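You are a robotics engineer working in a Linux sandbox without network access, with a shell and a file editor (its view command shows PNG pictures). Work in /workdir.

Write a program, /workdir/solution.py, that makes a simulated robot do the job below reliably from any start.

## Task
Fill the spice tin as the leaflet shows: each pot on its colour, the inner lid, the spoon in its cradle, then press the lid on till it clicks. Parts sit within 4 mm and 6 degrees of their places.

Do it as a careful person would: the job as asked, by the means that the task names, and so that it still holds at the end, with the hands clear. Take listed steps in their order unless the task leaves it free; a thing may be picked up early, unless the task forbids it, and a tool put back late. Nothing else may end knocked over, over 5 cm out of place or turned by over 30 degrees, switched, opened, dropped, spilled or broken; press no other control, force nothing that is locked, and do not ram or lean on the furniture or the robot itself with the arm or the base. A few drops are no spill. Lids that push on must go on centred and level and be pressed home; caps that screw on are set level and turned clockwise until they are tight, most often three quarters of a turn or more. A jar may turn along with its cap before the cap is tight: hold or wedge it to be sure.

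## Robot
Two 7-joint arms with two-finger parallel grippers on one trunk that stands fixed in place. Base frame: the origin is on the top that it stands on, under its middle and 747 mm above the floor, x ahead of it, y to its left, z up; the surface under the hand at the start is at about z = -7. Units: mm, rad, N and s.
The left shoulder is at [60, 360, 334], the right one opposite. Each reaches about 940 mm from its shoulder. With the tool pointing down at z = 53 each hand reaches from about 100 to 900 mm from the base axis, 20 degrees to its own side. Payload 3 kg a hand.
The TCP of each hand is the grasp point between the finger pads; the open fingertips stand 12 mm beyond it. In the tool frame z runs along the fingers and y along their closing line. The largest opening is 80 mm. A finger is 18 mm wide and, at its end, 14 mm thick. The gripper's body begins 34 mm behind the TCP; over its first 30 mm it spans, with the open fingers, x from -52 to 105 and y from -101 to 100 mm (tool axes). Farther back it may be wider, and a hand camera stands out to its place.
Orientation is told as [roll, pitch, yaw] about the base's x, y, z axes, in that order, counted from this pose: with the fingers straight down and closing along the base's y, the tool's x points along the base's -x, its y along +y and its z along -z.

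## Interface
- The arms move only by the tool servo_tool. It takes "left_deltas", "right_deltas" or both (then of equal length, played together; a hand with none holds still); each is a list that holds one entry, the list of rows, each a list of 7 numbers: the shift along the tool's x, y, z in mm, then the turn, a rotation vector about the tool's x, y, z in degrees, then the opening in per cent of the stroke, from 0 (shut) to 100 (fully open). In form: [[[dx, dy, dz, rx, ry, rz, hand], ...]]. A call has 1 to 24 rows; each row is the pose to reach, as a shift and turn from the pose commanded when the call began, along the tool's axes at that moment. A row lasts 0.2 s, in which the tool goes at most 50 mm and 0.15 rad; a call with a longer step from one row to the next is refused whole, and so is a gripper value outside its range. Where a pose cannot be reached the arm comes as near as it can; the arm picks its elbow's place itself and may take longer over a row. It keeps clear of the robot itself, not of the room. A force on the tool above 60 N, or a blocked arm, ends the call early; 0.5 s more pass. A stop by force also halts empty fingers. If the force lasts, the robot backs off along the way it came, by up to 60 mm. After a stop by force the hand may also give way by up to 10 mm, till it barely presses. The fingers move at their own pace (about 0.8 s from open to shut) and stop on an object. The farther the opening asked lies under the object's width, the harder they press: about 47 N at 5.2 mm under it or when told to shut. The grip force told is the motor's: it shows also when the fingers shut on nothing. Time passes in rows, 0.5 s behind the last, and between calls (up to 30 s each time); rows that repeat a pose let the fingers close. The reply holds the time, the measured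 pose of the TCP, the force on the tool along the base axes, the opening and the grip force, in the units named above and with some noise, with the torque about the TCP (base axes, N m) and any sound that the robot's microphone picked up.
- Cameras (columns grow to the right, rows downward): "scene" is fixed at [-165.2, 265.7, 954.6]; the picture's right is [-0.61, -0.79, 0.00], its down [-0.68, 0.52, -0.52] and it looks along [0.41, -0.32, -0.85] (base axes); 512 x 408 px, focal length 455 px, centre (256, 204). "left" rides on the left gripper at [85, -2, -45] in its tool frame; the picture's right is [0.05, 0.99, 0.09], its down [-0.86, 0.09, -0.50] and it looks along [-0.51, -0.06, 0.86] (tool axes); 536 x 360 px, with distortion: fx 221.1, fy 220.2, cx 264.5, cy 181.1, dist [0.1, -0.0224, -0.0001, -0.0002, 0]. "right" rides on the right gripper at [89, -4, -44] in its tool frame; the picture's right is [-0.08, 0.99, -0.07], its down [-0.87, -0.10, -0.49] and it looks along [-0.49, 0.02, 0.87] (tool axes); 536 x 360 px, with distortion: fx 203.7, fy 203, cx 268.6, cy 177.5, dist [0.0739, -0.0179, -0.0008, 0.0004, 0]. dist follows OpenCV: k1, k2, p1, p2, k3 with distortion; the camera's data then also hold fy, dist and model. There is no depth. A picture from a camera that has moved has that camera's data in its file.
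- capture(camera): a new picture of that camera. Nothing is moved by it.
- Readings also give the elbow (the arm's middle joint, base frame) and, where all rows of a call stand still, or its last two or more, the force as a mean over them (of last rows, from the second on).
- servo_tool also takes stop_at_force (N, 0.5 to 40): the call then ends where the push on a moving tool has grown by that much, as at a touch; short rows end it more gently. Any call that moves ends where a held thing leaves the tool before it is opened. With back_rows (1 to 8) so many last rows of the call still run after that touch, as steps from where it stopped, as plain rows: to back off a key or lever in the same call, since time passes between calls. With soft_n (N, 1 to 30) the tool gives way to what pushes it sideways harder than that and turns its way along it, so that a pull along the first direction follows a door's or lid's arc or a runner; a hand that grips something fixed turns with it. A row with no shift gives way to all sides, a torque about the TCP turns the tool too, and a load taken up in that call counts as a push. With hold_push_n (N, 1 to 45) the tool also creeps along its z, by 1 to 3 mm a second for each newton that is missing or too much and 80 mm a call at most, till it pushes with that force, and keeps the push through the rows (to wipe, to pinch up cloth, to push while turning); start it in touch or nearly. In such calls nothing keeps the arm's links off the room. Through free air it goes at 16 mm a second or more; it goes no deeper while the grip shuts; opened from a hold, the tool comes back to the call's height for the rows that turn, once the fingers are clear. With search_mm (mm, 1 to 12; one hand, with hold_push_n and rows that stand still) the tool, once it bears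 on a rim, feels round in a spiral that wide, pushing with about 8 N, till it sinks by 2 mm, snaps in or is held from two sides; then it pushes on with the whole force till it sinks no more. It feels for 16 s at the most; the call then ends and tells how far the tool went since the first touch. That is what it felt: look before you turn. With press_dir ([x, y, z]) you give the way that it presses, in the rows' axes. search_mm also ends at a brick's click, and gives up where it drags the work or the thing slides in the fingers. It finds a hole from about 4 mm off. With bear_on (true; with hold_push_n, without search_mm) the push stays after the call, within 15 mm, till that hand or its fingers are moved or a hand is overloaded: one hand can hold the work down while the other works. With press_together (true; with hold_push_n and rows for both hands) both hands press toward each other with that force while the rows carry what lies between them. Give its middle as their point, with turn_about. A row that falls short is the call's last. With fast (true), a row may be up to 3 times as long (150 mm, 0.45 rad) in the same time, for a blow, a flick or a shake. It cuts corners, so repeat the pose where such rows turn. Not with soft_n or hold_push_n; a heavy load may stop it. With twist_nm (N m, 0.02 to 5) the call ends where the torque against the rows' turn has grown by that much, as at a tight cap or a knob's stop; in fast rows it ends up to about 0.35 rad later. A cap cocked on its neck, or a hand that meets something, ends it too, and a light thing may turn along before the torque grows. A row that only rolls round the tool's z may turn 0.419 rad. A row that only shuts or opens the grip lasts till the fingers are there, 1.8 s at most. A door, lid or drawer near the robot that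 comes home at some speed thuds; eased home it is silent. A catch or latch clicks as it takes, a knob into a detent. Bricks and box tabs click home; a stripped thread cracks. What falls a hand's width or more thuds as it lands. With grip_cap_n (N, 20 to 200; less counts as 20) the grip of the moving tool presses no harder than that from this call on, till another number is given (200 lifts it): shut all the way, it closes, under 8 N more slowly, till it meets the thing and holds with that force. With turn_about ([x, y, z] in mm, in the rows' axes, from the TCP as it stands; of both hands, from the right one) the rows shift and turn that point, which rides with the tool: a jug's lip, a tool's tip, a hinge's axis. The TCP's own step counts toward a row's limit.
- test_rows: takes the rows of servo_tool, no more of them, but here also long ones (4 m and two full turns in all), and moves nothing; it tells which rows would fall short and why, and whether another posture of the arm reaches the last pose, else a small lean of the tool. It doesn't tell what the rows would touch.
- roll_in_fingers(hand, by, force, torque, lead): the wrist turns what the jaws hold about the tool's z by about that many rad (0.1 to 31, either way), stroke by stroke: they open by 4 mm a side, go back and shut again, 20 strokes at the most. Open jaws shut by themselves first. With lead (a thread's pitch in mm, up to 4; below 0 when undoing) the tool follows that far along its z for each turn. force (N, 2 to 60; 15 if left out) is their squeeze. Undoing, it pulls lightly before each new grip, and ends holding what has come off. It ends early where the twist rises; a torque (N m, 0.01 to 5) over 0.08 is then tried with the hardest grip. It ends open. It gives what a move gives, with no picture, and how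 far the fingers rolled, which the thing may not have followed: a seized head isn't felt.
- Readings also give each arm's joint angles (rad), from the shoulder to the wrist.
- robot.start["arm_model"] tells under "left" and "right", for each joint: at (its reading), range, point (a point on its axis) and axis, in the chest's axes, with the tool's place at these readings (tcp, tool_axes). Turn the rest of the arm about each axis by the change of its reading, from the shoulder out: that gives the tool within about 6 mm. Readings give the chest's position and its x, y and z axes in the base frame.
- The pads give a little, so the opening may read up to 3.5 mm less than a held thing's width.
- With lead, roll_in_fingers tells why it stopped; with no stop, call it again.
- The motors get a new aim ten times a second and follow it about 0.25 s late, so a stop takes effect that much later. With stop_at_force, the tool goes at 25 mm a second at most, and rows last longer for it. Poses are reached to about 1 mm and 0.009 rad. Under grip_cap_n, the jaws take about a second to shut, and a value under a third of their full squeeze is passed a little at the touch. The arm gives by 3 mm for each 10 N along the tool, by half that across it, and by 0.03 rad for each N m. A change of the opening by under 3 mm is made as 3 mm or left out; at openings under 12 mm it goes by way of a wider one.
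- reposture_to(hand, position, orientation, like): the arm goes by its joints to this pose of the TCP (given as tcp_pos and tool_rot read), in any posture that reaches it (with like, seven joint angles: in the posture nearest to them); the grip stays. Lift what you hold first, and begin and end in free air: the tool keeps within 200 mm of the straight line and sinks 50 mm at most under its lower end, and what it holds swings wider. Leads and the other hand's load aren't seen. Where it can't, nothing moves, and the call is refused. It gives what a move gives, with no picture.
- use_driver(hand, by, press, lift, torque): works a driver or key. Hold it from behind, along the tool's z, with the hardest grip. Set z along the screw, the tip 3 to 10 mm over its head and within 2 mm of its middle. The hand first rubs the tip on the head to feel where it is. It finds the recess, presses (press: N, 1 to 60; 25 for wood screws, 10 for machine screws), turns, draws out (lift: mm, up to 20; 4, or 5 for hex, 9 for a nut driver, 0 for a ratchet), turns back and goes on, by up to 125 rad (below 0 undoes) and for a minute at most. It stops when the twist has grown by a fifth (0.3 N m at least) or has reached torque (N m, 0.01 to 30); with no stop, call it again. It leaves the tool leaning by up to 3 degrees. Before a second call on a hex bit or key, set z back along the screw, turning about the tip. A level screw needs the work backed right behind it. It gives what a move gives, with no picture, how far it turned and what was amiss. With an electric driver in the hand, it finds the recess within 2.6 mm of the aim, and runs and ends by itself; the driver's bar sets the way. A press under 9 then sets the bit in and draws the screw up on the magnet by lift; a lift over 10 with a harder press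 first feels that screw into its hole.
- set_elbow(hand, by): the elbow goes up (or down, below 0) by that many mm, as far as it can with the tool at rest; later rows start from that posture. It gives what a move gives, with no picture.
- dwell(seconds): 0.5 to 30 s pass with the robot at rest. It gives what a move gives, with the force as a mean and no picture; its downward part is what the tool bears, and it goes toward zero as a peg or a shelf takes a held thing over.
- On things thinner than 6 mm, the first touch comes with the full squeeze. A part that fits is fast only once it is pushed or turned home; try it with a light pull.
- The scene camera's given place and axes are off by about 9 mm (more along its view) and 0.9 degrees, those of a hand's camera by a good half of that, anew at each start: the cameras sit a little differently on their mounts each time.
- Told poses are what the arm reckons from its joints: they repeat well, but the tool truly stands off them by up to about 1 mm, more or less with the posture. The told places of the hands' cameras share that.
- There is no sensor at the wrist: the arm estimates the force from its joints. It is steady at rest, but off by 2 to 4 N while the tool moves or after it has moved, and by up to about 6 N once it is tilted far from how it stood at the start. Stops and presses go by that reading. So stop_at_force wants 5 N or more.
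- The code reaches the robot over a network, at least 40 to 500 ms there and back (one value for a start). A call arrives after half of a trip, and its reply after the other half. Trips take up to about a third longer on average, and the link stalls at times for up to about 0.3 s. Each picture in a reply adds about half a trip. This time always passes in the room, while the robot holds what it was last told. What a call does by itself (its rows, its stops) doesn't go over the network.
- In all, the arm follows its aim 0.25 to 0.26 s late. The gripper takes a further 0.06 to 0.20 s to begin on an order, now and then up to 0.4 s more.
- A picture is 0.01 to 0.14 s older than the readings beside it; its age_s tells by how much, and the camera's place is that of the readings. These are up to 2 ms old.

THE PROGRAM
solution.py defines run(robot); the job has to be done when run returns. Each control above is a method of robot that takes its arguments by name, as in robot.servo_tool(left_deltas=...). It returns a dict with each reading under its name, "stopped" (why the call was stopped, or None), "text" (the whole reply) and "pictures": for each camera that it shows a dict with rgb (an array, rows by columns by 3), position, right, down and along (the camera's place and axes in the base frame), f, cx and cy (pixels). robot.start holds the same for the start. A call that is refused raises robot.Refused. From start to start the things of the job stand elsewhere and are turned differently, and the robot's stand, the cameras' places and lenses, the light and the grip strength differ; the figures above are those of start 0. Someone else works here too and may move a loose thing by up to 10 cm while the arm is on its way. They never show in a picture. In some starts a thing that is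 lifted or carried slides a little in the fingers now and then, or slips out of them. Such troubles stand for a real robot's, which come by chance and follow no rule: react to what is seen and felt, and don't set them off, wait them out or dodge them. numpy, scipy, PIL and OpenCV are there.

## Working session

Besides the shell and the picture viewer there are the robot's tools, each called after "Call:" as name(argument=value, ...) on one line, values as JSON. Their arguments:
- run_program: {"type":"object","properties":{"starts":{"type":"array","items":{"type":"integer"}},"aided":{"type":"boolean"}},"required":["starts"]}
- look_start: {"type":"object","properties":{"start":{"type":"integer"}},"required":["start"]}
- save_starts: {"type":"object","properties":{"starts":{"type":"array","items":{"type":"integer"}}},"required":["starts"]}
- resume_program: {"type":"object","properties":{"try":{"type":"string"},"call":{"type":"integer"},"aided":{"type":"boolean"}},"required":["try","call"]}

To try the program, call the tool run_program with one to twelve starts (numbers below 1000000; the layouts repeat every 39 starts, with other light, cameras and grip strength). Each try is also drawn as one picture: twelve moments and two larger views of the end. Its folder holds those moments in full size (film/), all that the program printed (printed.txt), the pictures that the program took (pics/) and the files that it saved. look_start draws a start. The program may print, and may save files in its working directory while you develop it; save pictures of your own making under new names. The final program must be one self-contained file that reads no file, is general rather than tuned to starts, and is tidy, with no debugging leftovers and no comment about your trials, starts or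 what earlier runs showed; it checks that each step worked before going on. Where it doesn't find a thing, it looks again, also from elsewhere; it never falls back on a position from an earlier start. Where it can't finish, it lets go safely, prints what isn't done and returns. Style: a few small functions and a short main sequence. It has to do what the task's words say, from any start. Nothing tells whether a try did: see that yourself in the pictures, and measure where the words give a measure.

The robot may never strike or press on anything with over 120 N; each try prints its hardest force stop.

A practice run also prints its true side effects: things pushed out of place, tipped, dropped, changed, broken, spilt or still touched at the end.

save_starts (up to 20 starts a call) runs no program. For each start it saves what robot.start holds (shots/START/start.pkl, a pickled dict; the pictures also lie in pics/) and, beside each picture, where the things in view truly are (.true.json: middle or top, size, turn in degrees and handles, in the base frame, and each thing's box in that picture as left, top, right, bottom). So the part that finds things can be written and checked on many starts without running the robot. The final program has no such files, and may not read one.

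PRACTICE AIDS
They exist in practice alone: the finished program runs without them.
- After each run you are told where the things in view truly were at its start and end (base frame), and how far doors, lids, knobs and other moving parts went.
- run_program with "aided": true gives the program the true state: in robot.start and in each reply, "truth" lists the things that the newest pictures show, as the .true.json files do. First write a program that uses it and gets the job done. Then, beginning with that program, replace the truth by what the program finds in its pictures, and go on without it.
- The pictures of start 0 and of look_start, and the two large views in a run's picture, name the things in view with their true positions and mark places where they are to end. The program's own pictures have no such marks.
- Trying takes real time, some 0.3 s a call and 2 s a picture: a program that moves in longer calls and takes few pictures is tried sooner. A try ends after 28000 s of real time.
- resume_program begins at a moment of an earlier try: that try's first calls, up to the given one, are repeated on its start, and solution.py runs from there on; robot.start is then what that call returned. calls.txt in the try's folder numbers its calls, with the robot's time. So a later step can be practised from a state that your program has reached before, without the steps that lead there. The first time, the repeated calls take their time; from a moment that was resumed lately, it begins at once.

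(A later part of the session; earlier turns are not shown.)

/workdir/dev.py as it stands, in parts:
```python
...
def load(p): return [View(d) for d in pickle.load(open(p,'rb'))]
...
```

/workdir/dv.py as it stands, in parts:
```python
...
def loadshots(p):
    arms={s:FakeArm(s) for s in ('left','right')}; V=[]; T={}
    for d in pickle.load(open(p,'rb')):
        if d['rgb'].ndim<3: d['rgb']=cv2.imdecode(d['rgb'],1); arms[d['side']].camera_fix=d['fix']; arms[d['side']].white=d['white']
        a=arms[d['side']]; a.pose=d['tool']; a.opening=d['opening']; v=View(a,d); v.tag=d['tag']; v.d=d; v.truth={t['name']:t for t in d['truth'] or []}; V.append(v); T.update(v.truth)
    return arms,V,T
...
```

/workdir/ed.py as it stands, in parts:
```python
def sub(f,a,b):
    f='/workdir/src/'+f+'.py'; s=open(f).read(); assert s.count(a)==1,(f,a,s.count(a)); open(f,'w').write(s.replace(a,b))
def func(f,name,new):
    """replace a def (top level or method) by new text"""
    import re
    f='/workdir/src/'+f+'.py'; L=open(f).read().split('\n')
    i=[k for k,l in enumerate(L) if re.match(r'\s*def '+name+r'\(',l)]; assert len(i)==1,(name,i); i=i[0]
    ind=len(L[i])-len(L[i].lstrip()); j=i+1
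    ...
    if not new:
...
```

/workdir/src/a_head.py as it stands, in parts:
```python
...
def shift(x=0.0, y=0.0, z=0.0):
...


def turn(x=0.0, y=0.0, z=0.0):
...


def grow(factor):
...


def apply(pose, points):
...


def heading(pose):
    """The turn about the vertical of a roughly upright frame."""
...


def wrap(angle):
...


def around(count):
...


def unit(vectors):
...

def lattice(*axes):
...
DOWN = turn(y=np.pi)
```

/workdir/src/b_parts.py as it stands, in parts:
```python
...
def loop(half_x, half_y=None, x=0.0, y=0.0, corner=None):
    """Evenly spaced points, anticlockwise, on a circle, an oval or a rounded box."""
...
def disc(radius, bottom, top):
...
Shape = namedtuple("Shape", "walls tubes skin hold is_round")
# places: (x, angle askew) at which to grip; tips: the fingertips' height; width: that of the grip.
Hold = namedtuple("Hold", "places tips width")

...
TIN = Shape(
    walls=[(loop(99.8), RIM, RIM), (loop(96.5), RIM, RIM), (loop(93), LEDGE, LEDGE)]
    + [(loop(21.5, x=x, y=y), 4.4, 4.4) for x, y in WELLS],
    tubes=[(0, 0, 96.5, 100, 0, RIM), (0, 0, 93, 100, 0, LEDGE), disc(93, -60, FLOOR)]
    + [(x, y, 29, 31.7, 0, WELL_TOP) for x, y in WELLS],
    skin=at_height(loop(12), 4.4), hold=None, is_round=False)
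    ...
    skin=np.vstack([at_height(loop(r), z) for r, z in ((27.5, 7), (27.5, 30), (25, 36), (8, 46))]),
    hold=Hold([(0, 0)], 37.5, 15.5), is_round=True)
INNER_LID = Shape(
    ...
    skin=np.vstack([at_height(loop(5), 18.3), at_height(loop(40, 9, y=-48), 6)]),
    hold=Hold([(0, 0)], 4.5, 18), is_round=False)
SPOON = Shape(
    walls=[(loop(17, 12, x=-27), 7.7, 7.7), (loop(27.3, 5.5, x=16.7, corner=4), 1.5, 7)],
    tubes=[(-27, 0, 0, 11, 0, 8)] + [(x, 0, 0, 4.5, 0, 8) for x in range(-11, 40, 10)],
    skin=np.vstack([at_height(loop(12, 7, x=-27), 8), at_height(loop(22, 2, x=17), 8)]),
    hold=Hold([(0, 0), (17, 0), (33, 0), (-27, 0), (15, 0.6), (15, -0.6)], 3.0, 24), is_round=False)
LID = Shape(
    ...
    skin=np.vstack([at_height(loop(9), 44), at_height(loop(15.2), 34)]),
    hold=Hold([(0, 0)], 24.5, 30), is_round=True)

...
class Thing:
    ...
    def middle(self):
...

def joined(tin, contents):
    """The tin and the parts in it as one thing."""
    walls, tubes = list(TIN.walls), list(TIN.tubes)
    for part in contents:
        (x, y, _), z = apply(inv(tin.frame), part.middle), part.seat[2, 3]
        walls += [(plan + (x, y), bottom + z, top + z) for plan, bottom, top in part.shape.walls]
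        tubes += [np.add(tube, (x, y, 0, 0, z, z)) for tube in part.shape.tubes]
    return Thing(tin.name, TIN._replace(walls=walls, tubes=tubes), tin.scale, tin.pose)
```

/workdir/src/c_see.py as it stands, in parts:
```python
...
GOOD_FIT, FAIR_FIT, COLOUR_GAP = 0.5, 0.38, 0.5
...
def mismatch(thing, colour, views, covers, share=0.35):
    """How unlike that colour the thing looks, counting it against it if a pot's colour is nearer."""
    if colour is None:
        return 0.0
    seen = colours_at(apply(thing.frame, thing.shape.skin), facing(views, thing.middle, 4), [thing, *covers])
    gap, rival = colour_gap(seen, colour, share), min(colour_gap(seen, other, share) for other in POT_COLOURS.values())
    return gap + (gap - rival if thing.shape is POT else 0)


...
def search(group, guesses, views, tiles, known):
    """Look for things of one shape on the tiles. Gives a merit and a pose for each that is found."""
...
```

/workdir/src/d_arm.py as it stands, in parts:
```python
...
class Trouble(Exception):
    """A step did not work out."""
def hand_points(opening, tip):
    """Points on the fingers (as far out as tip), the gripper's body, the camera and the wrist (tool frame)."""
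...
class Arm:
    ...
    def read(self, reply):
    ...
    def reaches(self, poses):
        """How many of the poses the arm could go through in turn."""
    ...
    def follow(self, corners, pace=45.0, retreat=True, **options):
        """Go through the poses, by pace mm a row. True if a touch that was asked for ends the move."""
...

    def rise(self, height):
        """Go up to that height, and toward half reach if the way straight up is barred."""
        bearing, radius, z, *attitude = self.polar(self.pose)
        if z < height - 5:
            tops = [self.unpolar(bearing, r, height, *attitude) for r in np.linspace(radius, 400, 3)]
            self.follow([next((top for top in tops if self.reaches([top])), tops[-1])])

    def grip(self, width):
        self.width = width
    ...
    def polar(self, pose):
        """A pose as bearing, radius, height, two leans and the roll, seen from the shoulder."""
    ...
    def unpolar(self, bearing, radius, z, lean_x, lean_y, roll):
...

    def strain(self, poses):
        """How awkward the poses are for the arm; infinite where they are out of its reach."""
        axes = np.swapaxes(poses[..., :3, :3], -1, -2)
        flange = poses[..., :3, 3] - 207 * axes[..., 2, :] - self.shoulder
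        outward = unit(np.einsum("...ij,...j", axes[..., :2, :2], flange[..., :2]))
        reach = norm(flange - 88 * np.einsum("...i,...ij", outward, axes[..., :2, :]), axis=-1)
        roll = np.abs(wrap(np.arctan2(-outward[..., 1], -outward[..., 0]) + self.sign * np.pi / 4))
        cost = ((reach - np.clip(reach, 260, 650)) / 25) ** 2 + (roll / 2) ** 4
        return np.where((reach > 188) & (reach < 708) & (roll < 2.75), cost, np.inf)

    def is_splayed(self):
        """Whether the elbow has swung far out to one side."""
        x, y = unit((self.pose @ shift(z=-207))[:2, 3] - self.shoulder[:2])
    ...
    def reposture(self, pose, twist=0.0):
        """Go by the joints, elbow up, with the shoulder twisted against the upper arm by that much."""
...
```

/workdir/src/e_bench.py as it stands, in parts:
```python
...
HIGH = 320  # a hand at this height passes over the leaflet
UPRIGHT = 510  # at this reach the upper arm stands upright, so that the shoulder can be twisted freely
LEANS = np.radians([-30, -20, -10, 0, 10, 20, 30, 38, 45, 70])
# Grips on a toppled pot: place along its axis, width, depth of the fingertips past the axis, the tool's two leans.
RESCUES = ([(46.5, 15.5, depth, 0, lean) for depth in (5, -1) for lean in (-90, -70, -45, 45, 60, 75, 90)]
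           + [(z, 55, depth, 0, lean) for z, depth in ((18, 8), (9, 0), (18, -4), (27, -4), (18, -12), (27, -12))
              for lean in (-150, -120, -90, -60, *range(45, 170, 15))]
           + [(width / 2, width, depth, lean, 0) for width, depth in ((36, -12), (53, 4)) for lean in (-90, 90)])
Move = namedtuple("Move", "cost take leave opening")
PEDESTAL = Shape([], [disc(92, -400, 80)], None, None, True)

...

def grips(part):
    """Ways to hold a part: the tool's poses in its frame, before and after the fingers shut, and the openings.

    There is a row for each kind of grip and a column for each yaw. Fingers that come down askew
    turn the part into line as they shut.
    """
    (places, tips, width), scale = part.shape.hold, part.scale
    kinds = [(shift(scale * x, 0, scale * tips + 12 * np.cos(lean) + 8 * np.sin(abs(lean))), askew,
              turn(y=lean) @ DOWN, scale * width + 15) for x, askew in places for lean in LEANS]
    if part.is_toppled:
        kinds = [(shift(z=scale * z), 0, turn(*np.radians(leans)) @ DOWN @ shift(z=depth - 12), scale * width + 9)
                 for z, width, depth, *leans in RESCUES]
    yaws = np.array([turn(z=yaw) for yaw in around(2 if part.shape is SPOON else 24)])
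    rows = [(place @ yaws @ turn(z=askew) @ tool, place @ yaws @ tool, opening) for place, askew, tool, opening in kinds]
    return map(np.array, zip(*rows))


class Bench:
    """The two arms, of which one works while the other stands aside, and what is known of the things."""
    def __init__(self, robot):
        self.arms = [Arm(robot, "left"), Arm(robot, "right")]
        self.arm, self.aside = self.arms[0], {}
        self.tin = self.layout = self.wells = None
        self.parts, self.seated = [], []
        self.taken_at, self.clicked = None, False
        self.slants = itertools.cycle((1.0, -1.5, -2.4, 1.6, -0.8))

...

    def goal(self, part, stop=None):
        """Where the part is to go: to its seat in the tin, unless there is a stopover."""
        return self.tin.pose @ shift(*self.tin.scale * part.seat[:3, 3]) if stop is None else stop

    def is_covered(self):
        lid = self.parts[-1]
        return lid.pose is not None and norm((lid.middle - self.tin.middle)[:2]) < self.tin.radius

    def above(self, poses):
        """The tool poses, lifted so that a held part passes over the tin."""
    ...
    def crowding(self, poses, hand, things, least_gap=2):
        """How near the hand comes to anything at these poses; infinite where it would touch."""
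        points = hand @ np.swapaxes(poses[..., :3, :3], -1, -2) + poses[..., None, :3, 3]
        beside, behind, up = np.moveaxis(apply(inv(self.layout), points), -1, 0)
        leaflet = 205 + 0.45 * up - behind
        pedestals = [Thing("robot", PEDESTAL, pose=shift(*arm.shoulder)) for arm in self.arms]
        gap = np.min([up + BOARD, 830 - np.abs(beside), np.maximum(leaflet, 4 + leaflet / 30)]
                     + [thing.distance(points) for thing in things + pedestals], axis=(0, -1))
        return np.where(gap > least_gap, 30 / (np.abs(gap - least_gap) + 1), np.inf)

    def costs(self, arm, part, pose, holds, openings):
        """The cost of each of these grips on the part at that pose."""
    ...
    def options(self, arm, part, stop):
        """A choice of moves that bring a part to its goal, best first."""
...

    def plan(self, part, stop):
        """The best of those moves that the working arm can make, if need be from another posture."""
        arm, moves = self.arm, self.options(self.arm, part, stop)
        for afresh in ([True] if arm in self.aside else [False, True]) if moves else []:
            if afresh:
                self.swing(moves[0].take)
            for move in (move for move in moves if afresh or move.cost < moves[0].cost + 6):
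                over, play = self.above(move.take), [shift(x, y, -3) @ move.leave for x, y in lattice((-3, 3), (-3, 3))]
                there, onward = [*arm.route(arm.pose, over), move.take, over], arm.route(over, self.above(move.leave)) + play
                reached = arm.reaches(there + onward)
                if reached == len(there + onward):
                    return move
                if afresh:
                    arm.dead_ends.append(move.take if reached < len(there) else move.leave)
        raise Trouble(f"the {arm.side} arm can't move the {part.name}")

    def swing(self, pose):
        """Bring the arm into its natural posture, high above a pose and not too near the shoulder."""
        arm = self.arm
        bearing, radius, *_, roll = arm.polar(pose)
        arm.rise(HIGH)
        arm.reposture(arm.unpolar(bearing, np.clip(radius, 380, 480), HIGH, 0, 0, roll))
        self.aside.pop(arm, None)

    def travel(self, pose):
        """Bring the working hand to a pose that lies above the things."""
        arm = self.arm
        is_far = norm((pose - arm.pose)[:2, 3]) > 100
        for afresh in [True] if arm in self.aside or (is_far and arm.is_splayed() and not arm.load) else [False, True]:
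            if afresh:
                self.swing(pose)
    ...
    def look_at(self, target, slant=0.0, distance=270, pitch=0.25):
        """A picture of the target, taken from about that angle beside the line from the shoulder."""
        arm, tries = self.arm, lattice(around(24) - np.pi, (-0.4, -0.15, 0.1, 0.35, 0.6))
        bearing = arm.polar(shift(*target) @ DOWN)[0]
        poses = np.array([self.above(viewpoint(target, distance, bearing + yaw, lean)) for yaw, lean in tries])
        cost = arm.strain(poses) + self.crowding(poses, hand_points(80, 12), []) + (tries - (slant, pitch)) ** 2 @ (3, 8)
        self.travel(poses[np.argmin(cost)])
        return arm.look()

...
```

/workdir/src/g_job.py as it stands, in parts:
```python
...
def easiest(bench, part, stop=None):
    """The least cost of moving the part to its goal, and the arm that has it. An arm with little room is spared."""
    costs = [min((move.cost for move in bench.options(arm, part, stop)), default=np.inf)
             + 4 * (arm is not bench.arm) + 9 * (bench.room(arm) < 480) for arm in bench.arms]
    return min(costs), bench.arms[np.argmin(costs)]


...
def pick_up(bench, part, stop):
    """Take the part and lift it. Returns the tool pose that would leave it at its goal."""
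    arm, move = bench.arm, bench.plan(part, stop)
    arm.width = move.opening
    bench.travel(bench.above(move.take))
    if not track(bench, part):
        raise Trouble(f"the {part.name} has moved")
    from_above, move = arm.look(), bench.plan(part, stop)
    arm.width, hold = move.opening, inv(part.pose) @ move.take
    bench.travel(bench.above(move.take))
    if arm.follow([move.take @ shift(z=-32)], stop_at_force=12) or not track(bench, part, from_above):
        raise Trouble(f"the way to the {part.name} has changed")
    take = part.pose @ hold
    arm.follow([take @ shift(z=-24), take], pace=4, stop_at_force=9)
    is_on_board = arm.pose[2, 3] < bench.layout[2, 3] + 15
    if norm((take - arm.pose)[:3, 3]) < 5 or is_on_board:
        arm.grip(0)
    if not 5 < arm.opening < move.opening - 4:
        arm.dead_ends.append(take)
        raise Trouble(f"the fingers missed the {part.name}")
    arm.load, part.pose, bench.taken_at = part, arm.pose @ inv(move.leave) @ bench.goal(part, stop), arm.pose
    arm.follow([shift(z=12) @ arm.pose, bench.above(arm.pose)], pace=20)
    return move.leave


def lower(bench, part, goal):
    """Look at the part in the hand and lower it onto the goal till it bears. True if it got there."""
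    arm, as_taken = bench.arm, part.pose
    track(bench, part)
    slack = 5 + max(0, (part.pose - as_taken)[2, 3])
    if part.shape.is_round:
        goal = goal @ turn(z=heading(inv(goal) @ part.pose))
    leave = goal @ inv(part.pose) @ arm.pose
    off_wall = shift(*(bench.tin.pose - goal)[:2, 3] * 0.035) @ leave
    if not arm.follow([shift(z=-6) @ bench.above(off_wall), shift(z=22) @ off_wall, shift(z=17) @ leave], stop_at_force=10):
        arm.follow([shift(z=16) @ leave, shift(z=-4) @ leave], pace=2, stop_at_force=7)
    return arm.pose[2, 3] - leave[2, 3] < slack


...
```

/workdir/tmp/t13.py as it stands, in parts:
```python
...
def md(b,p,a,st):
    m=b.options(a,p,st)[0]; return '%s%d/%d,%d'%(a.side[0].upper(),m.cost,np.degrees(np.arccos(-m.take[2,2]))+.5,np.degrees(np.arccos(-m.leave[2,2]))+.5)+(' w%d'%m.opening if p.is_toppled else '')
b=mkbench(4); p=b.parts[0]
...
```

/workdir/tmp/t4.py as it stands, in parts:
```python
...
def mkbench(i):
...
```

```bash
cd /workdir && ls -d runs/02[2-9]*; cat > tmp/u5.py <<'EOF'
import sys; sys.path.insert(0,'/workdir/tmp')
from t4 import *
from collections import Counter
b=mkbench(14+117); R=pickle.load(open('runs/023_start14/reach.pkl','rb'))
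def parse(t):
    m=re.search(r'\(row (\d+): ([^;]*); short by (\S+) mm and (\S+) rad',t)
    return (int(m[1]),m[2],float(m[3])) if m else (0,'ok' if 'REF' not in t else 'ref',0)
for mode,arm in (('cross',b.arms[1]),('own',b.arms[0])):
    X=[(P,A,*parse(t)) for m,P,A,t in R if m==mode]
    print(mode,Counter((x[3],min(x[2],5) if x[2]<6 else x[2]) for x in X).most_common())
    ped=[Thing("robot",PEDESTAL,pose=shift(*a.shoulder)) for a in b.arms]
    rows=[]
    for P,A,row,why,sh in X:
        pts=apply(P,hand_points(30,12)); g=np.hypot(pts[:,0]-60,pts[:,1]-360).min()
        st=max(arm.strain(P[None])[0],arm.strain(A[None])[0])
        rows.append((g,st,why,row))
    for lo,hi in ((55,70),(70,80),(80,94),(94,105),(105,120),(120,140),(140,300)):
        for fin in (True,False):
            c=Counter(r[2][-14:]+('' if r[3]==0 else '@%d'%max(r[3],5)) for r in rows if lo<=r[0]<hi and np.isfinite(r[1])==fin)
            print('  ',lo,hi,'fin' if fin else 'inf',dict(c))
EOF
python3 tmp/u5.py
```

```text
runs/023_start14
cross [(('ok', 0), 666), (("the arm would meet the robot's body", 7), 191), (('the arm would meet the other arm', 6), 120), (("the arm would meet the robot's body", 6), 47), (('the arm would meet the other arm', 7), 26), (('the arm would meet the other arm', 5), 23), (('joint 1 at its end (1 is at the shoulder)', 4), 5), (("the arm would meet the robot's body", 5), 4), (('joint 1, 2 at its end (1 is at the shoulder)', 6), 4), (('joint 6 at its end (1 is at the shoulder)', 6), 2), (('joint 6, 7 at its end (1 is at the shoulder)', 7), 2), (('joint 6 at its end (1 is at the shoulder)', 7), 2), (('joint 1, 2 at its end (1 is at the shoulder)', 5), 2), (('joint 7 at its end (1 is at the shoulder)', 4), 2), (('joint 5 at its end (1 is at the shoulder)', 7), 1), (('joint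 1, 5 at its end (1 is at the shoulder)', 6), 1), (('joint 1, 2 at its end (1 is at the shoulder)', 4), 1), (('joint 1 at its end (1 is at the shoulder)', 3), 1)]
   55 70 fin {"e robot's body@7": 25, "e robot's body@6": 12, ' the other arm@6': 63, ' the other arm@7': 13, 'ok': 3, ' the other arm@5': 12}
   55 70 inf {' the other arm@5': 4, ' the other arm@6': 2, "e robot's body@6": 2}
   70 80 fin {"e robot's body@7": 42, 'ok': 7, "e robot's body@6": 9, ' the other arm@6': 20, ' the other arm@7': 4, ' the other arm@5': 2}
   70 80 inf {"e robot's body@7": 2, ' the other arm@6': 3}
   80 94 fin {"e robot's body@6": 10, 'ok': 33, "e robot's body@7": 76, ' the other arm@6': 12, ' the other arm@5': 3, ' the other arm@7': 4, "e robot's body@5": 1, ' the shoulder)@6': 1}
   80 94 inf {' the other arm@6': 1, 'ok': 1, "e robot's body@6": 1, "e robot's body@7": 1, ' the shoulder)@5': 4}
   94 105 fin {'ok': 51, "e robot's body@6": 5, ' the other arm@6': 10, "e robot's body@7": 37, ' the other arm@7': 4, ' the shoulder)@7': 2}
   94 105 inf {' the other arm@5': 2, "e robot's body@6": 1, 'ok': 2, ' the shoulder)@5': 1, ' the other arm@6': 1}
   105 120 fin {'ok': 133, ' the other arm@6': 5, ' the other arm@7': 1, "e robot's body@7": 6, ' the shoulder)@7': 1}
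   105 120 inf {"e robot's body@5": 1, ' the other arm@6': 1, 'ok': 3}
   120 140 fin {'ok': 171, "e robot's body@6": 5, ' the other arm@6': 1, "e robot's body@7": 1, ' the shoulder)@5': 1}
   120 140 inf {'ok': 4, ' the other arm@6': 1, ' the shoulder)@6': 1, ' the shoulder)@5': 2}
   140 300 fin {'ok': 250, "e robot's body@5": 2, "e robot's body@6": 2, "e robot's body@7": 1, ' the shoulder)@7': 2, ' the shoulder)@6': 2}
   140 300 inf {'ok': 8, ' the shoulder)@5': 3, ' the shoulder)@6': 3}
own [(('ok', 0), 612), (("the arm would meet the robot's body", 6), 199), (('joint 2, 4 at its end (1 is at the shoulder)', 6), 118), (('joint 4 at its end (1 is at the shoulder)', 6), 59), (("the arm would meet the robot's body", 7), 51), (("the arm would meet the robot's body", 5), 21), (('joint 4, 7 at its end (1 is at the shoulder)', 6), 16), (('joint 2, 4 at its end (1 is at the shoulder)', 7), 16), (('joint 2, 4, 7 at its end (1 is at the shoulder)', 6), 3), (('joint 4 at its end (1 is at the shoulder)', 5), 2), (('joint 1, 7 at its end (1 is at the shoulder)', 7), 1), (("the arm would meet the robot's body", 4), 1), (('joint 2, 4 at its end (1 is at the shoulder)', 5), 1)]
   55 70 fin {"e robot's body@6": 2, 'ok': 5, ' the shoulder)@6': 2, "e robot's body@7": 1}
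   55 70 inf {"e robot's body@6": 18, "e robot's body@5": 1, ' the shoulder)@6': 13, ' the shoulder)@7': 1, "e robot's body@7": 1}
   70 80 fin {"e robot's body@7": 1, "e robot's body@6": 11, 'ok': 8, ' the shoulder)@6': 1}
   70 80 inf {' the shoulder)@6': 7, "e robot's body@6": 8, "e robot's body@5": 3, ' the shoulder)@7': 1, "e robot's body@7": 3}
   80 94 fin {"e robot's body@7": 10, "e robot's body@6": 15, 'ok': 16, ' the shoulder)@6': 1}
   80 94 inf {"e robot's body@6": 22, ' the shoulder)@6': 18, "e robot's body@7": 6, 'ok': 3, ' the shoulder)@7': 2, "e robot's body@5": 2}
   94 105 fin {'ok': 28, "e robot's body@7": 3, "e robot's body@6": 3}
   94 105 inf {"e robot's body@6": 24, ' the shoulder)@6': 18, "e robot's body@7": 2, "e robot's body@5": 1, 'ok': 8, ' the shoulder)@5': 1}
   105 120 fin {'ok': 48, "e robot's body@7": 1}
   105 120 inf {"e robot's body@6": 25, "e robot's body@7": 5, ' the shoulder)@6': 37, 'ok': 14, "e robot's body@5": 3, ' the shoulder)@7': 3}
   120 140 fin {"e robot's body@7": 2, 'ok': 82}
   120 140 inf {"e robot's body@6": 34, "e robot's body@7": 2, "e robot's body@5": 5, ' the shoulder)@6': 65, 'ok': 31, ' the shoulder)@7': 5, ' the shoulder)@5': 2}
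   140 300 fin {'ok': 330, "e robot's body@7": 4, ' the shoulder)@7': 1}
   140 300 inf {"e robot's body@6": 37, "e robot's body@7": 10, 'ok': 39, "e robot's body@5": 7, ' the shoulder)@6': 34, ' the shoulder)@7': 4}
```

```bash
cd /workdir && cat > tmp/u6.py <<'EOF'
exec(open('tmp/u5.py').read().split("for mode,arm")[0])
pts=np.vstack([apply(Q,hand_points(80,12)) for m,P,A,t in R for Q,n in ((P,0),(A,7)) if parse(t)[0] in (0,n)])-(60,360,0)
r=np.hypot(pts[:,0],pts[:,1]); be=np.degrees(np.arctan2(pts[:,1],pts[:,0]))
print('z    ',*['%4d'%a for a in range(-120,90,15)])
for z in range(-20,420,20):
    print('%4d '%z,*['%4d'%min(r[(pts[:,2]>=z)&(pts[:,2]<z+20)&(be>=a)&(be<a+15)],default=0) for a in range(-120,90,15)])
# failures with ample gap
for m,P,A,t in R:
    row,why,sh=parse(t); arm=b.arms[m=='cross']
    if row and 'meet' in why:
        Q=P if row==7 else A; p=apply(Q,hand_points(80,12))-(60,360,0); rr=np.hypot(p[:,0],p[:,1]); k=rr.argmin()
        if rr[k]>112 and np.isfinite(max(arm.strain(P[None])[0],arm.strain(A[None])[0])): print(m,row,why[-10:],sh,'tcp',Q[:3,3].round(),'gap',rr[k].round(),'pt',hand_points(80,12)[k].round(),'z',p[k,2].round(),'flange',apply(Q,np.array([0,0,-207.])).round(),'strain',arm.strain(Q[None]).round(1))
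EOF
python3 tmp/u6.py
```

```text
z     -120 -105  -90  -75  -60  -45  -30  -15    0   15   30   45   60   75
 -20     0  227  179  129  149  119  131  150  156  211  177  178  268    0
   0     0  124  114  121  111  110  115  126  107  104  104  132  103  131
  20   233  120  106  107  106  109  122  118  105  101  101  104   98  130
  40   103  105  110  111   98  108  103  103  102   96   98   99  105  118
  60    94  101  106  103   97  102   97   97   94  101  103   96  110  117
  80   101   95   99  103   97   97   91   93   96   89   89   98  103  112
 100    99  107   99  109   93   88   87   98   90   99   96   90  125  114
 120    88   95  106   89   87   82   79   79   83   92   93   96  105  122
 140   116   88   80   77   75   55   66   75   61   78   71   72   79  105
 160   105   87   67   71   58   61   59   76   69   62   65   77   89   86
 180    63   62   65   58   59   63   57   76   78   76   83   80   70   84
 200    82   73   62   62   56   55   58   70   56   80   84   82   70   89
 220    60   57   64   69   56   56   57   60   59   79   82   79   86   84
 240    87   89   80   66   62   60   65   63   61   70   65   72   65  117
 260   161  109   85   76   67   63   72   76   69   62   70   76   89  138
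 280   153  138   98   72   71   68   87   93   87  105   92   88  107  166
 300   153  124   97   88   79   87   92  103  116  169  186  190  194  236
 320   153  110   99   83   92   78   84   96  106  158  199  207  223  204
 340   159  110  102   80   75   66   63   75  105  146  200  202  203  233
 360   128  138   73   89   63   67   77   78  117  122  238  241  239  274
 380   153  104   85   73   71   69   77   87   95  124  224  222  240  219
 400   186  126   99   83   75   80   77  102  110  180  210  213  215  236
cross 6 bot's body 9.0 tcp [138. 131. 152.] gap 124.0 pt [ 32. 100. -85.] z 213.0 flange [ 45. 143. 336.] strain [2.5]
cross 6  other arm 30.0 tcp [269. 383. 152.] gap 117.0 pt [-32. 100. -85.] z 226.0 flange [224. 410. 352.] strain [4.1]
cross 6  other arm 21.0 tcp [309. 393. 152.] gap 129.0 pt [ -45.  -10. -260.] z 382.0 flange [241. 405. 347.] strain [3.8]
cross 6 bot's body 12.0 tcp [133. 182. 152.] gap 121.0 pt [ 20. -98. -34.] z 174.0 flange [  7.  70. 273.] strain [0.2]
cross 5 bot's body 15.0 tcp [112. 142. 152.] gap 149.0 pt [ 20. -98. -34.] z 194.0 flange [-33.  39. 258.] strain [0.]
cross 5 bot's body 7.0 tcp [125. 137. 152.] gap 147.0 pt [ 20. -98. -34.] z 187.0 flange [-28.  50. 261.] strain [0.1]
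cross 6 bot's body 3.0 tcp [159. 171. 152.] gap 134.0 pt [ 20. -98. -34.] z 184.0 flange [ 35.  48. 263.] strain [0.2]
cross 6 bot's body 38.0 tcp [106. 180. 152.] gap 126.0 pt [ 20. -98. -34.] z 194.0 flange [-15.  58. 268.] strain [0.1]
cross 7 bot's body 19.0 tcp [173. 192.  90.] gap 128.0 pt [ 20. -98. -34.] z 135.0 flange [ 59.  40. 173.] strain [0.1]
cross 6 bot's body 9.0 tcp [110. 166. 152.] gap 149.0 pt [122. -22. -38.] z 267.0 flange [ 18.  44. 291.] strain [0.3]
cross 6 bot's body 37.0 tcp [135. 145. 152.] gap 135.0 pt [ 20. -98. -34.] z 185.0 flange [-36.  71. 242.] strain [0.]
cross 6 bot's body 29.0 tcp [148. 129. 152.] gap 171.0 pt [ 20. -98. -34.] z 186.0 flange [ 13.   8. 251.] strain [0.1]
cross 7 bot's body 14.0 tcp [120. 159.  90.] gap 166.0 pt [  9. -54.  12.] z 93.0 flange [ 42.  -8. 184.] strain [0.3]
cross 6  other arm 20.0 tcp [267. 398. 152.] gap 112.0 pt [ -32. -100.  -85.] z 235.0 flange [262. 386. 359.] strain [3.4]
own 7 bot's body 9.0 tcp [220. 165.  90.] gap 210.0 pt [-52.  20. -55.] z 152.0 flange [239. 142. 295.] strain [8.4]
own 7 bot's body 10.0 tcp [271. 275.  90.] gap 187.0 pt [-52.  20. -55.] z 157.0 flange [310. 237. 290.] strain [10.1]
own 7 bot's body 110.0 tcp [185. 302.  25.] gap 127.0 pt [-9. 40. 12.] z 21.0 flange [292. 245. 192.] strain [6.3]
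own 7 bot's body 59.0 tcp [224. 557.  55.] gap 211.0 pt [-52.  20. -55.] z 111.0 flange [262. 552. 258.] strain [7.2]
own 7 bot's body 95.0 tcp [296. 455.  55.] gap 205.0 pt [-52.  20. -55.] z 115.0 flange [304. 491. 259.] strain [9.2]
own 7 bot's body 37.0 tcp [166. 467.  90.] gap 135.0 pt [-9. 40. 12.] z 89.0 flange [248. 546. 263.] strain [10.]
```

```bash
cd /workdir && cat > tmp/u7.py <<'EOF'
exec(open('tmp/u5.py').read().split("for mode,arm")[0])
arm=b.arms[1]; rows=[]
for m,P,A,t in R:
    if m!='cross': continue
    row,why,sh=parse(t)
    p=apply(A,hand_points(80,12))-(60,360,0); g=np.hypot(p[:,0],p[:,1]).min()
    fl=apply(A,np.array([0,0,-207.]))-arm.shoulder; ax=A[:3,:2]; w=fl-88*ax@unit(fl[:2]@ax[:2])+arm.shoulder
    if g>88: rows.append((np.hypot(w[0]-60,w[1]-360),'other' in why,g))
rows=np.array(rows)
for lo in range(120,300,15): s=rows[(rows[:,0]>=lo)&(rows[:,0]<lo+15)]; print(lo,len(s),s[:,1].sum(),s[s[:,1]>0,2].round())
arms,V,T=loadshots('runs/021_start14/shots.pkl'); print(V[30].d['things']['red pot'])
EOF
python3 tmp/u7.py
```

```text
120 0 0.0 []
135 4 4.0 [102.  91. 117.  96.]
150 4 4.0 [110.  98.  98.  94.]
165 14 8.0 [119. 108. 111.  97.  90. 129.  94. 101.]
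180 22 6.0 [101.  94. 111. 101. 112. 103.]
195 36 5.0 [104.  99. 100. 103. 136.]
210 47 1.0 [96.]
225 59 1.0 [91.]
240 62 1.0 [103.]
255 68 0.0 []
270 53 0.0 []
285 65 0.0 []
[[  0.94  -0.1   -0.33 139.31]
 [  0.09   1.    -0.04 248.49]
 [  0.33   0.01   0.94   7.85]
 [  0.     0.     0.     1.  ]]
```

```bash
cd /workdir && awk '$1>=403 && $1<=440' runs/021_start29/log.txt | grep -v "test " | cut -c1-220;  awk '$1>=254 && $1<=385' runs/021_start4/log.txt | grep -v "test " | sed 's/ q \[[^]]*\]//' | cut -c1-260 | grep -n -B3 -A1 "TROUBLE"; awk '$1>=450 && $1<=500' runs/021_start4/log.txt | grep -v "test " | sed 's/ q \[[^]]*\]//' | cut -c1-260 | grep -B5 -A1 "TROUBLE"
```

```text
 403.2      servo l [350.3 179.2 240.9] rot [  0.  20. -32.] F [ 0.2 -0.8 -0.5] w 24.1 q [ 0.3 -0.3  0.2  2.6  0.1  1.2 -0.1] 
 403.2   track #61 ok sc0.73 mm0.22 purple pot c[332.6 189.5  40.4] yaw-93.5 tilt0.0 ERR [-0.4 -0.5  0.4] ttilt 0 (0.1s)
 403.2   seated? True [0.7 0. ] (0.0s)
 403.2 ok purple pot
 403.2   seated? True [0.7 0. ] (0.0s)
 403.2   seated? True [0.7 0. ] (0.0s)
 403.2   track #61 ok sc0.68 mm0.24 red pot c[387.8 221.2  40.4] yaw-93.0 tilt0.0 ERR [-0.2 -0.8  0.4] ttilt 0 (0.1s)
 403.2   seated? True [1. 0.] (0.0s)
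 403.2 ok red pot
 403.2   seated? True [1. 0.] (0.0s)
 403.2   seated? True [1. 0.] (0.0s)
 403.2   track #61 ok sc0.80 mm0.18 yellow pot c[388.1 158.8  40.4] yaw-105.2 tilt0.0 ERR [ 0.1 -0.2  0.4] ttilt 0 (0.1s)
 403.2   seated? True [0.6 0. ] (0.0s)
 403.2 ok yellow pot
 403.2   seated? True [0.6 0. ] (0.0s)
 403.2   seated? True [0.6 0. ] (0.0s)
 403.2   track #61 ok sc0.69 mm0.19 orange pot c[332.3 125.1  40.3] yaw-104.0 tilt0.0 ERR [0.3 0.1 0.3] ttilt 0 (0.1s)
 403.2   seated? True [1. 0.] (0.0s)
 403.2 ok orange pot
 403.2   seated? True [1. 0.] (0.0s)
 403.2   seated? True [1. 0.] (0.0s)
 403.2   track #61 ok sc0.56 mm0.28 green pot c[331.1 253.8  42.3] yaw-97.2 tilt3.1 ERR [-0.9 -1.2  2.3] ttilt 0 (0.1s)
 403.2   seated? True [2.6 3.1] (0.0s)
 403.2 ok green pot
 403.2   seated? True [2.6 3.1] (0.0s)
 403.2   seated? True [2.6 3.1] (0.0s)
 403.2   track #61 ok sc0.68 mm0.31 blue pot c[276.9 157.3  40.1] yaw-98.7 tilt0.0 ERR [-0.1 -0.7  0.1] ttilt 0 (0.1s)
 403.2   seated? True [0.9 0. ] (0.0s)
 403.2 ok blue pot
 403.2   seated? True [0.9 0. ] (0.0s)
 403.2   seated? True [0.9 0. ] (0.0s)
 403.2   track #61 ok sc0.68 mm0.22 black pot c[277.2 221.9  40.6] yaw-98.8 tilt0.0 ERR [ 0.2 -0.1  0.6] ttilt 0 (0.1s)
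 403.2   seated? True [0.6 0. ] (0.0s)
 403.2 ok black pot
 403.2   seated? True [0.6 0. ] (0.0s)
 403.2   seated? True [0.6 0. ] (0.0s)
 403.2 PUT inner lid
 403.2   seated? False [225.  175.4] (0.0s)
 403.2   move left (0.2s)
 406.1      servo l [349.  180.1 241.7] rot [  0.  20. -32.] F [ 1.3 -0.6 -0.4] w 24.1 q [ 0.3 -0.3  0.2  2.6  0.1  1.2 -0.1] 
 406.1   track #62 ok sc0.73 mm0.00 tin c[332.5 190.   47. ] yaw-90.0 tilt0.0 ERR [ 0.5  0.  -0. ] dyaw -0.0 ttilt 0 (0.3s)
 412.3      servo l [431.3  -3.3 154.7] rot [   0.   10. -160.] F [-0.3  0.7  1. ] w 33.1 q [ 0.5  0.2  0.3  2.4 -0.4  0.6 -1.7] 
 412.3   track #63 ok sc0.79 mm0.08 inner lid c[430.4  -3.2  19.1] yaw94.8 tilt0.0 ERR [ 0.4 -0.2  0.1] dyaw -0.2 ttilt 0 (0.1s)
 414.9      servo l [429.3  -2.9 153.4] rot [   0.   10. -160.] F [ 0.4 -1.4  1.1] w 33.1 q [ 0.5  0.2  0.3  2.4 -0.4  0.5 -1.7] 
 419.4      servo l [425.1  -5.9  58.7] rot [   0.   10. -160.] F [ 0.6 -0.1  3. ] w 33.1 q [ 0.6  0.4  0.2  2.3 -0.6  0.4 -1.5] 
 419.4   track #64 ok sc0.78 mm0.14 inner lid c[430.2  -3.5  19. ] yaw94.9 tilt0.0 ERR [ 0.2 -0.5 -0. ] dyaw -0.1 ttilt 0 (0.2s)
 422.1      servo l [430.2  -2.8  27.6] rot [   0.   10. -160.] F [-0.2 -1.5  1.3] w 33.1 q [ 0.6  0.5  0.1  2.3 -0.7  0.3 -1.4] 
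 423.7      servo l [430.2  -2.7  27.7] rot [  -0.   10. -160.] F [-0.8 -1.6  1.6] w 17.2 q [ 0.6  0.5  0.1  2.3 -0.7  0.3 -1.4] 
 425.8      servo l [430.5  -2.9 152.9] rot [  -0.   10. -160.] F [ 1.  -0.6 -1.8] w 17.2 q [ 0.5  0.2  0.3  2.4 -0.4  0.6 -1.7] 
 431.5      servo l [332.9 190.1 153.5] rot [ 0. 10. 15.] F [-0.1 -2.9 -1.4] w 17.2 q [ 0.3 -0.3  0.3  2.9  0.3  0.7  0.5] 
 431.5   track held #65 ok sc0.79 mm-1.00 inner lid c[333.2 190.3 144.7] yaw-90.1 tilt0.0 ERR [ 0.2  0.3 -0.3] dyaw -0.1 ttilt 0 (0.1s)
 434.4      servo l [331.9 189.3 104.9] rot [ 0. 10. 15.] F [-0.7 -0.4  0.6] w 17.2 q [ 0.3 -0.1  0.3  2.9  0.3  0.5  0.5] 
 437.5      servo l [332.2 189.9  87. ] rot [ 0. 10. 15.] F [ 0.  -0.8  4.5] w 17.2 q [ 0.3 -0.   0.3  2.9  0.3  0.4  0.5] stopped in row 11 (left hand): TOUCH
 437.5   lower ok dz -1.2 (0.1s)
 438.9      servo l [332.2 189.9  86.9] rot [ 0. 10. 15.] F [ 0.8 -0.6  0.8] w 26.2 q [ 0.3 -0.   0.3  2.9  0.3  0.4  0.5] 
 440.0      servo l [336.5 191.3 111.3] rot [ 0. 10. 15.] F [ 0.6 -1.6 -1.4] w 26.2 q [ 0.3 -0.1  0.3  2.9  0.3  0.5  0.5] 
14- 265.9      servo l [528.6 176.9  55.1] rot [ 0.  0. -8.] F [ 0.  -0.7  2.3] w 31.3 
15- 267.5      servo l [528.6 176.9  55.2] rot [ 0.  0. -8.] F [-0.1 -0.9  2.6] w 16.0 
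16- 268.9      servo l [527.8 177.1 130.6] rot [ 0.  0. -8.] F [ 0.3 -0.3  1.4] w 0.0 stopped in row 5 (left hand): the held thing left the tool; the commanded pose is now the measured one
17: 268.9 TROUBLE the left arm stopped: stopped in row 5 (left hand): the held thing left the tool; the commanded pose is now the measured one
18- 270.1      servo l [528.  177.  130.3] rot [ 0.  0. -8.] F [ 0.  -0.5  1.6] w 0.0 
--
35- 296.4      servo l [527.4 176.7  54.6] rot [  0.   0. -15.] F [ 0.  -0.7  0. ] w 16.3 
36- 298.2      servo l [527.1 177.2 154.7] rot [  0.   0. -15.] F [ 0.4 -0.3 -0.5] w 16.3 
37- 300.7      servo l [411.4  50.2 155.6] rot [  0.   0. -74.] F [ 1.3 -0.5  0.4] w 0.0 heard: thud | stopped in row 11 (left hand): the held thing left the tool; the commanded pose is now the measured one
38: 300.7 TROUBLE the left arm stopped: stopped in row 11 (left hand): the held thing left the tool; the commanded pose is now the measured one
39- 301.9      servo l [411.5  50.2 155.4] rot [  0.   0. -74.] F [ 1.2 -0.3  0.4] w 0.0 
--
56- 334.6      servo l [430.7  71.1  54.2] rot [   0.    0. -135.] F [ 0.  -0.8 -0.1] w 32.0 
57- 336.2      servo l [430.7  71.2  54.1] rot [   0.   -0. -135.] F [ 0.3 -1.   0.3] w 17.3 
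58- 337.9      servo l [430.5  70.8 154.7] rot [   0.    0. -135.] F [ 0.2 -1.1  0. ] w 0.0 stopped in row 6 (left hand): the held thing left the tool; the commanded pose is now the measured one
59: 337.9 TROUBLE the left arm stopped: stopped in row 6 (left hand): the held thing left the tool; the commanded pose is now the measured one
60- 339.1      servo l [430.4  70.5 154.6] rot [   0.    0. -135.] F [ 0.2 -1.   0. ] w 0.0 
 470.8      servo l [ 213.3 -254.3   53. ] rot [-1. 12. 85.] F [ 1.3 -1.8  2. ] w 40.6 
 470.8   track #81 ok sc0.56 mm0.11 spoon c[ 210.6 -287.9   11.1] yaw-94.8 tilt0.0 ERR [ 0.6  2.1 -1.9] dyaw 0.2 ttilt 0 (0.1s)
 473.8      servo l [ 213.3 -258.6   23. ] rot [ 0. 10. 85.] F [ 1.  -1.3  0.6] w 40.6 
 475.2      servo l [ 214.  -258.1   23. ] rot [ 0. 10. 85.] F [ 0.5 -1.3  1. ] w 24.8 
 476.6      servo l [ 213.1 -258.    97.4] rot [ 0. 10. 85.] F [ 0.5 -2.2 -0.4] w 0.0 stopped in row 5 (left hand): the held thing left the tool; the commanded pose is now the measured one
 476.6 TROUBLE the left arm stopped: stopped in row 5 (left hand): the held thing left the tool; the commanded pose is now the measured one
 477.7      servo l [ 213.2 -258.1   97.4] rot [ 0. 10. 85.] F [ 0.5 -2.2 -0.1] w 0.0 
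```

```bash
cd /workdir && cat > tmp/e3.py <<'EOF'
from ed import *
# parts
sub('b_parts','''# places: (x, angle askew) at which to grip; tips: the fingertips' height; width: that of the grip.
Hold = namedtuple("Hold", "places tips width")''','''# places: (x, width, angle askew) at which to grip; tips: the fingertips' height.
Hold = namedtuple("Hold", "places tips")''')
sub('b_parts','Hold([(0, 0)], 37.5, 15.5)','Hold([(0, 15.5, 0)], 37.5)')
sub('b_parts','Hold([(0, 0)], 4.5, 18)','Hold([(0, 18, 0)], 4.5)')
sub('b_parts','Hold([(0, 0)], 24.5, 30)','Hold([(0, 30, 0)], 24.5)')
sub('b_parts','hold=Hold([(0, 0), (17, 0), (33, 0), (-27, 0), (15, 0.6), (15, -0.6)], 3.0, 24), is_round=False)',
 'hold=Hold([(2, 11, 0), (17, 11, 0), (33, 11, 0), (-27, 24, 0), (15, 11, 0.6), (15, 11, -0.6)], 3.0),\n    is_round=False)')
sub('b_parts','walls=[(loop(17, 12, x=-27), 7.7, 7.7), (loop(27.3, 5.5, x=16.7, corner=4), 1.5, 7)],',
 'walls=[(loop(17, 12, x=-27), 7.7, 7.7), (loop(15.7, 10.7, x=-27), 7.7, 7.7),\n           (loop(27.3, 5.5, x=16.7, corner=4), 2.5, 6.5)],')
func('b_parts','joined','''
def joined(tin, contents):
    """The tin and the parts in it as one thing."""
    walls, tubes = list(TIN.walls), list(TIN.tubes)
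    for part in contents:
        place, z = apply(inv(tin.frame), part.middle)[:2], part.seat[2, 3]
        spin = turn(z=heading(inv(tin.pose) @ part.pose))[:2, :2]
        walls += [(plan @ spin.T + place, bottom + z, top + z) for plan, bottom, top in part.shape.walls]
        tubes += [np.add((*spin @ tube[:2], *tube[2:]), (*place, 0, 0, z, z)) for tube in part.shape.tubes]
    return Thing(tin.name, TIN._replace(walls=walls, tubes=tubes), tin.scale, tin.pose)
''')
sub('c_see','''    if colour is None:
        return 0.0
''','''    if colour is None:
        return COLOUR_GAP / 2
''')
# arm
func('d_arm','rise','''
    def rise(self, height):
        """Go up to that height, aslant if the way straight up is barred."""
        lift, aside = height - self.pose[2, 3], range(-160, 161, 80)
        if lift > 5:
            tops = [shift(*way) @ self.pose for way in sorted(lattice(aside, aside, [lift]), key=norm)]
            self.follow([next((top for top in tops if self.reaches([top])), tops[0])])
''')
func('d_arm','strain','''
    def strain(self, poses):
        """How awkward the poses are for the arm; infinite where they are out of its reach."""
        axes = np.swapaxes(poses[..., :3, :3], -1, -2)
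        flange = poses[..., :3, 3] - 207 * axes[..., 2, :] - self.shoulder
        outward = unit(np.einsum("...ij,...j", axes[..., :2, :2], flange[..., :2]))
        wrist = flange - 88 * np.einsum("...i,...ij", outward, axes[..., :2, :])
        reach, from_other_arm = norm(wrist, axis=-1), np.hypot(wrist[..., 0], wrist[..., 1] + 2 * self.shoulder[1])
        roll = np.abs(wrap(np.arctan2(-outward[..., 1], -outward[..., 0]) + self.sign * np.pi / 4))
        cost = ((reach - np.clip(reach, 260, 650)) / 25) ** 2 + (roll / 2) ** 4 + (230 / from_other_arm) ** 12
        return np.where((reach > 188) & (reach < 708) & (roll < 2.75) & (from_other_arm > 185), cost, np.inf)
''')
# bench
sub('e_bench','LEANS = np.radians([-30, -20, -10, 0, 10, 20, 30, 38, 45, 70])','LEANS = np.radians([-55, -42, -30, -20, -10, 0, 10, 20, 30, 38, 45, 57, 70])')
sub('e_bench','''Move = namedtuple("Move", "cost take leave opening")
PEDESTAL = Shape([], [disc(92, -400, 80)], None, None, True)''','''Move = namedtuple("Move", "cost take leave opening width")
TRUNK = Thing("trunk", pose=np.eye(4), shape=TIN._replace(tubes=[disc(75, -60, 290)] + [
    (60, y, 0, radius, -60, top) for y in (-360, 360) for radius, top in ((102, 130), (86, 600))]))''')
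func('e_bench','grips','''
def grips(part):
    """Ways to hold a part: the tool's poses in its frame and its openings, before and after the fingers shut.

    There is a row for each kind of grip and a column for each yaw. Fingers that come down askew
    turn the part into line as they shut.
    """
    (places, tips), scale = part.shape.hold, part.scale
    kinds = [(shift(scale * x, 0, scale * tips + 12 * np.cos(lean) + 8 * np.sin(abs(lean))), askew,
              turn(y=lean) @ DOWN, scale * width, 15 + 22 * abs(askew)) for x, width, askew in places for lean in LEANS]
    if part.is_toppled:
        kinds = [(shift(z=scale * z), 0, turn(*np.radians(leans)) @ DOWN @ shift(z=depth - 12), scale * width, 9)
                 for z, width, depth, *leans in RESCUES]
    yaws = np.array([turn(z=yaw) for yaw in around(2 if part.shape is SPOON else 24)])
    rows = [(place @ yaws @ turn(z=askew) @ tool, place @ yaws @ tool, width + play, width)
            for place, askew, tool, width, play in kinds]
    return map(np.array, zip(*rows))
''')
sub('e_bench','self.taken_at, self.clicked = None, False','self.taken_at = self.swung_to = None\n        self.clicked = False')
func('e_bench','goal','''
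    def goal(self, part, stop=None):
        """Where the part is to go: to its seat, unless there is a stopover. The spoon's is on the inner lid."""
        base = self.parts[-3] if part.shape is SPOON else self.tin
        seat = shift(*base.middle[:2], self.tin.pose[2, 3]) @ turn(z=heading(base.pose))
        return seat @ shift(*base.scale * part.seat[:3, 3]) if stop is None else stop
''')
sub('e_bench','''        pedestals = [Thing("robot", PEDESTAL, pose=shift(*arm.shoulder)) for arm in self.arms]
''','')
sub('e_bench','things + pedestals]','things + [TRUNK]]')
func('e_bench','options','''
    def best_move(self, arm, part, stop):
        """The cheapest move that brings a part to its goal."""
        goal, (takes, leaves, openings, widths) = self.goal(part, stop), grips(part)
        total = (self.costs(arm, part, part.pose, takes, openings)[:, :, None]
                 + self.costs(arm, part, goal, leaves, openings)[:, None])
        total[np.any(takes != leaves, axis=(1, 2, 3))] += np.inf if stop is None else 6
        if part.shape.is_round:
            total += 0.3 * np.abs(wrap(around(24) + heading(goal) - around(24)[:, None] - heading(part.pose)))
        else:
            total += np.where(np.eye(takes.shape[1]), 0, np.inf)
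        row, i, j = np.unravel_index(np.argmin(total), total.shape)
        return Move(total[row, i, j], part.pose @ takes[row, i], goal @ leaves[row, j], openings[row], widths[row])
''')
func('e_bench','plan','''
    def plan(self, part, stop):
        """The best move that the working arm can really make, if need be from another posture."""
        arm = self.arm
        for _ in range(16):
            move = self.best_move(arm, part, stop)
            if move.cost == np.inf:
                break
            over, play = self.above(move.take), [shift(x, y, -3) @ move.leave for x, y in lattice((-3, 3), (-3, 3))]
            there, onward = [*arm.route(arm.pose, over), move.take, over], arm.route(over, self.above(move.leave)) + play
            reached = 0 if arm in self.aside else arm.reaches(there + onward)
            if reached == len(there + onward):
                return move
            if not self.swing(move.take):
                arm.dead_ends.append(move.take if reached < len(there) else move.leave)
        raise Trouble(f"the {arm.side} arm can't move the {part.name}")
''')
func('e_bench','swing','''
    def swing(self, pose):
        """Bring the arm into its natural posture, high above a pose. False if it already stands about so."""
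        arm = self.arm
        bearing, radius, *_, roll = arm.polar(pose)
        target = arm.unpolar(bearing, np.clip(radius, 380, 480), HIGH, 0, 0, roll)
        if arm.pose is self.swung_to and norm((target - arm.pose) @ grow(60)) < 80:
            return False
        arm.rise(HIGH)
        arm.reposture(target)
        self.aside.pop(arm, None)
        self.swung_to = arm.pose
        return True
''')
func('e_bench','travel','''
    def travel(self, *poses):
        """Bring the working hand to the first of these poses above the things to which it finds a way."""
        arm = self.arm
        for pose, afresh in itertools.product(poses, (False, True)):
            is_far = norm((pose - arm.pose)[:2, 3]) > 100
            if afresh or arm in self.aside or (is_far and arm.is_splayed() and not arm.load):
                self.swing(pose)
            for route in (arm.route(arm.pose, pose, berth) for berth in (320, 400)):
                if arm.reaches(route) == len(route):
                    arm.follow(route, pace=25 if arm.load else 45)
                    return
        raise Trouble(f"the {arm.side} arm finds no way")
''')
sub('e_bench','self.travel(poses[np.argmin(cost)])','self.travel(*poses[np.argsort(cost)[:np.isfinite(cost).sum()][:40:8]])')
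# job
sub('g_job','''min((move.cost for move in bench.options(arm, part, stop)), default=np.inf)
             + 4''','''bench.best_move(arm, part, stop).cost + 4''')
sub('g_job','if not 5 < arm.opening < move.opening - 4:','if abs(arm.opening - move.width) > 5:')
sub('g_job','''    if not arm.follow([shift(z=-6) @ bench.above(off_wall), shift(z=22) @ off_wall, shift(z=17) @ leave], stop_at_force=10):
        arm.follow([shift(z=16) @ leave, shift(z=-4) @ leave], pace=2, stop_at_force=7)
''','''    bears = arm.follow([shift(z=-6) @ bench.above(off_wall), shift(z=22) @ off_wall, shift(z=17) @ leave], stop_at_force=10)
    for top, bottom in ((16, 8), (7, -4)):
        bears = bears or arm.follow([shift(z=top) @ leave, shift(z=bottom) @ leave], pace=2, stop_at_force=7)
''')
EOF
PYTHONPATH=. python3 tmp/e3.py; sed -i 's/b.options(a,p,st)\[0\]/b.best_move(a,p,st)/' tmp/t13.py; cat tab.py | head -20; grep -h "w [0-9.]* q" runs/020*/log.txt runs/019*/log.txt | grep -o " w [0-9.]*" | sort | uniq -c | sort -k3 -n | awk '{printf "%s ",$3}' | cut -c1-900
```

```text
import json,pickle,numpy as np,cv2
def truth(i):
    T={}
    for c in ['scene','left','right']:
        for t in json.load(open(f'shots/{i}/pics/000_{c}.true.json'))['things']: T[t['name']]=t
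    return T
if __name__=='__main__':
  for i in range(40):
    T=truth(i); s=pickle.load(open(f'shots/{i}/start.pkl','rb'))
    sc=s['pictures']['scene']
    f=lambda n:(' '.join('%d'%v for v in T[n]['centre'])+'|'+' '.join('%d'%v for v in T[n]['size'])+'|y%d t%d'%(T[n]['yaw'],T[n]['tilt'])) if n in T else '-'
    print(i,'cam',sc['position'].round(),sc['f'],sc['rgb'].shape[:2],'TIN',f('steel spice tin'),'IN',f('flat inner lid'),'SP',f('brass spice spoon'),'LID',f('spice tin lid'))
    ex=[n for n in T if 'pot' not in n and n not in('steel spice tin','flat inner lid','brass spice spoon','spice tin lid','leaflet','white prep board')]
    if ex: print('   extra',ex)
0.0 6.7 9.7 10.4 13.5 13.8 14.0 14.3 14.5 15.0 15.1 15.2 15.4 15.9 17.7 19.7 20.0 20.2 22.7 23.0 23.2 24.0 24.2 24.4 24.8 26.7 27.3 27.5 29.4 29.7 29.9 30.0 30.1 30.2 30.4 30.7 30.9 31.0 31.3 31.6 32.1 33.6 33.9 36.5 37.8 38.1 40.0 40.3 42.7 42.9 44.4 44.6 44.7 44.8 45.1 45.2 45.3 45.4 51.1 51.8 52.8 60.0 61.0 61.6 61.8 61.9 62.1 63.7 64.0 79.9 80.0 
```

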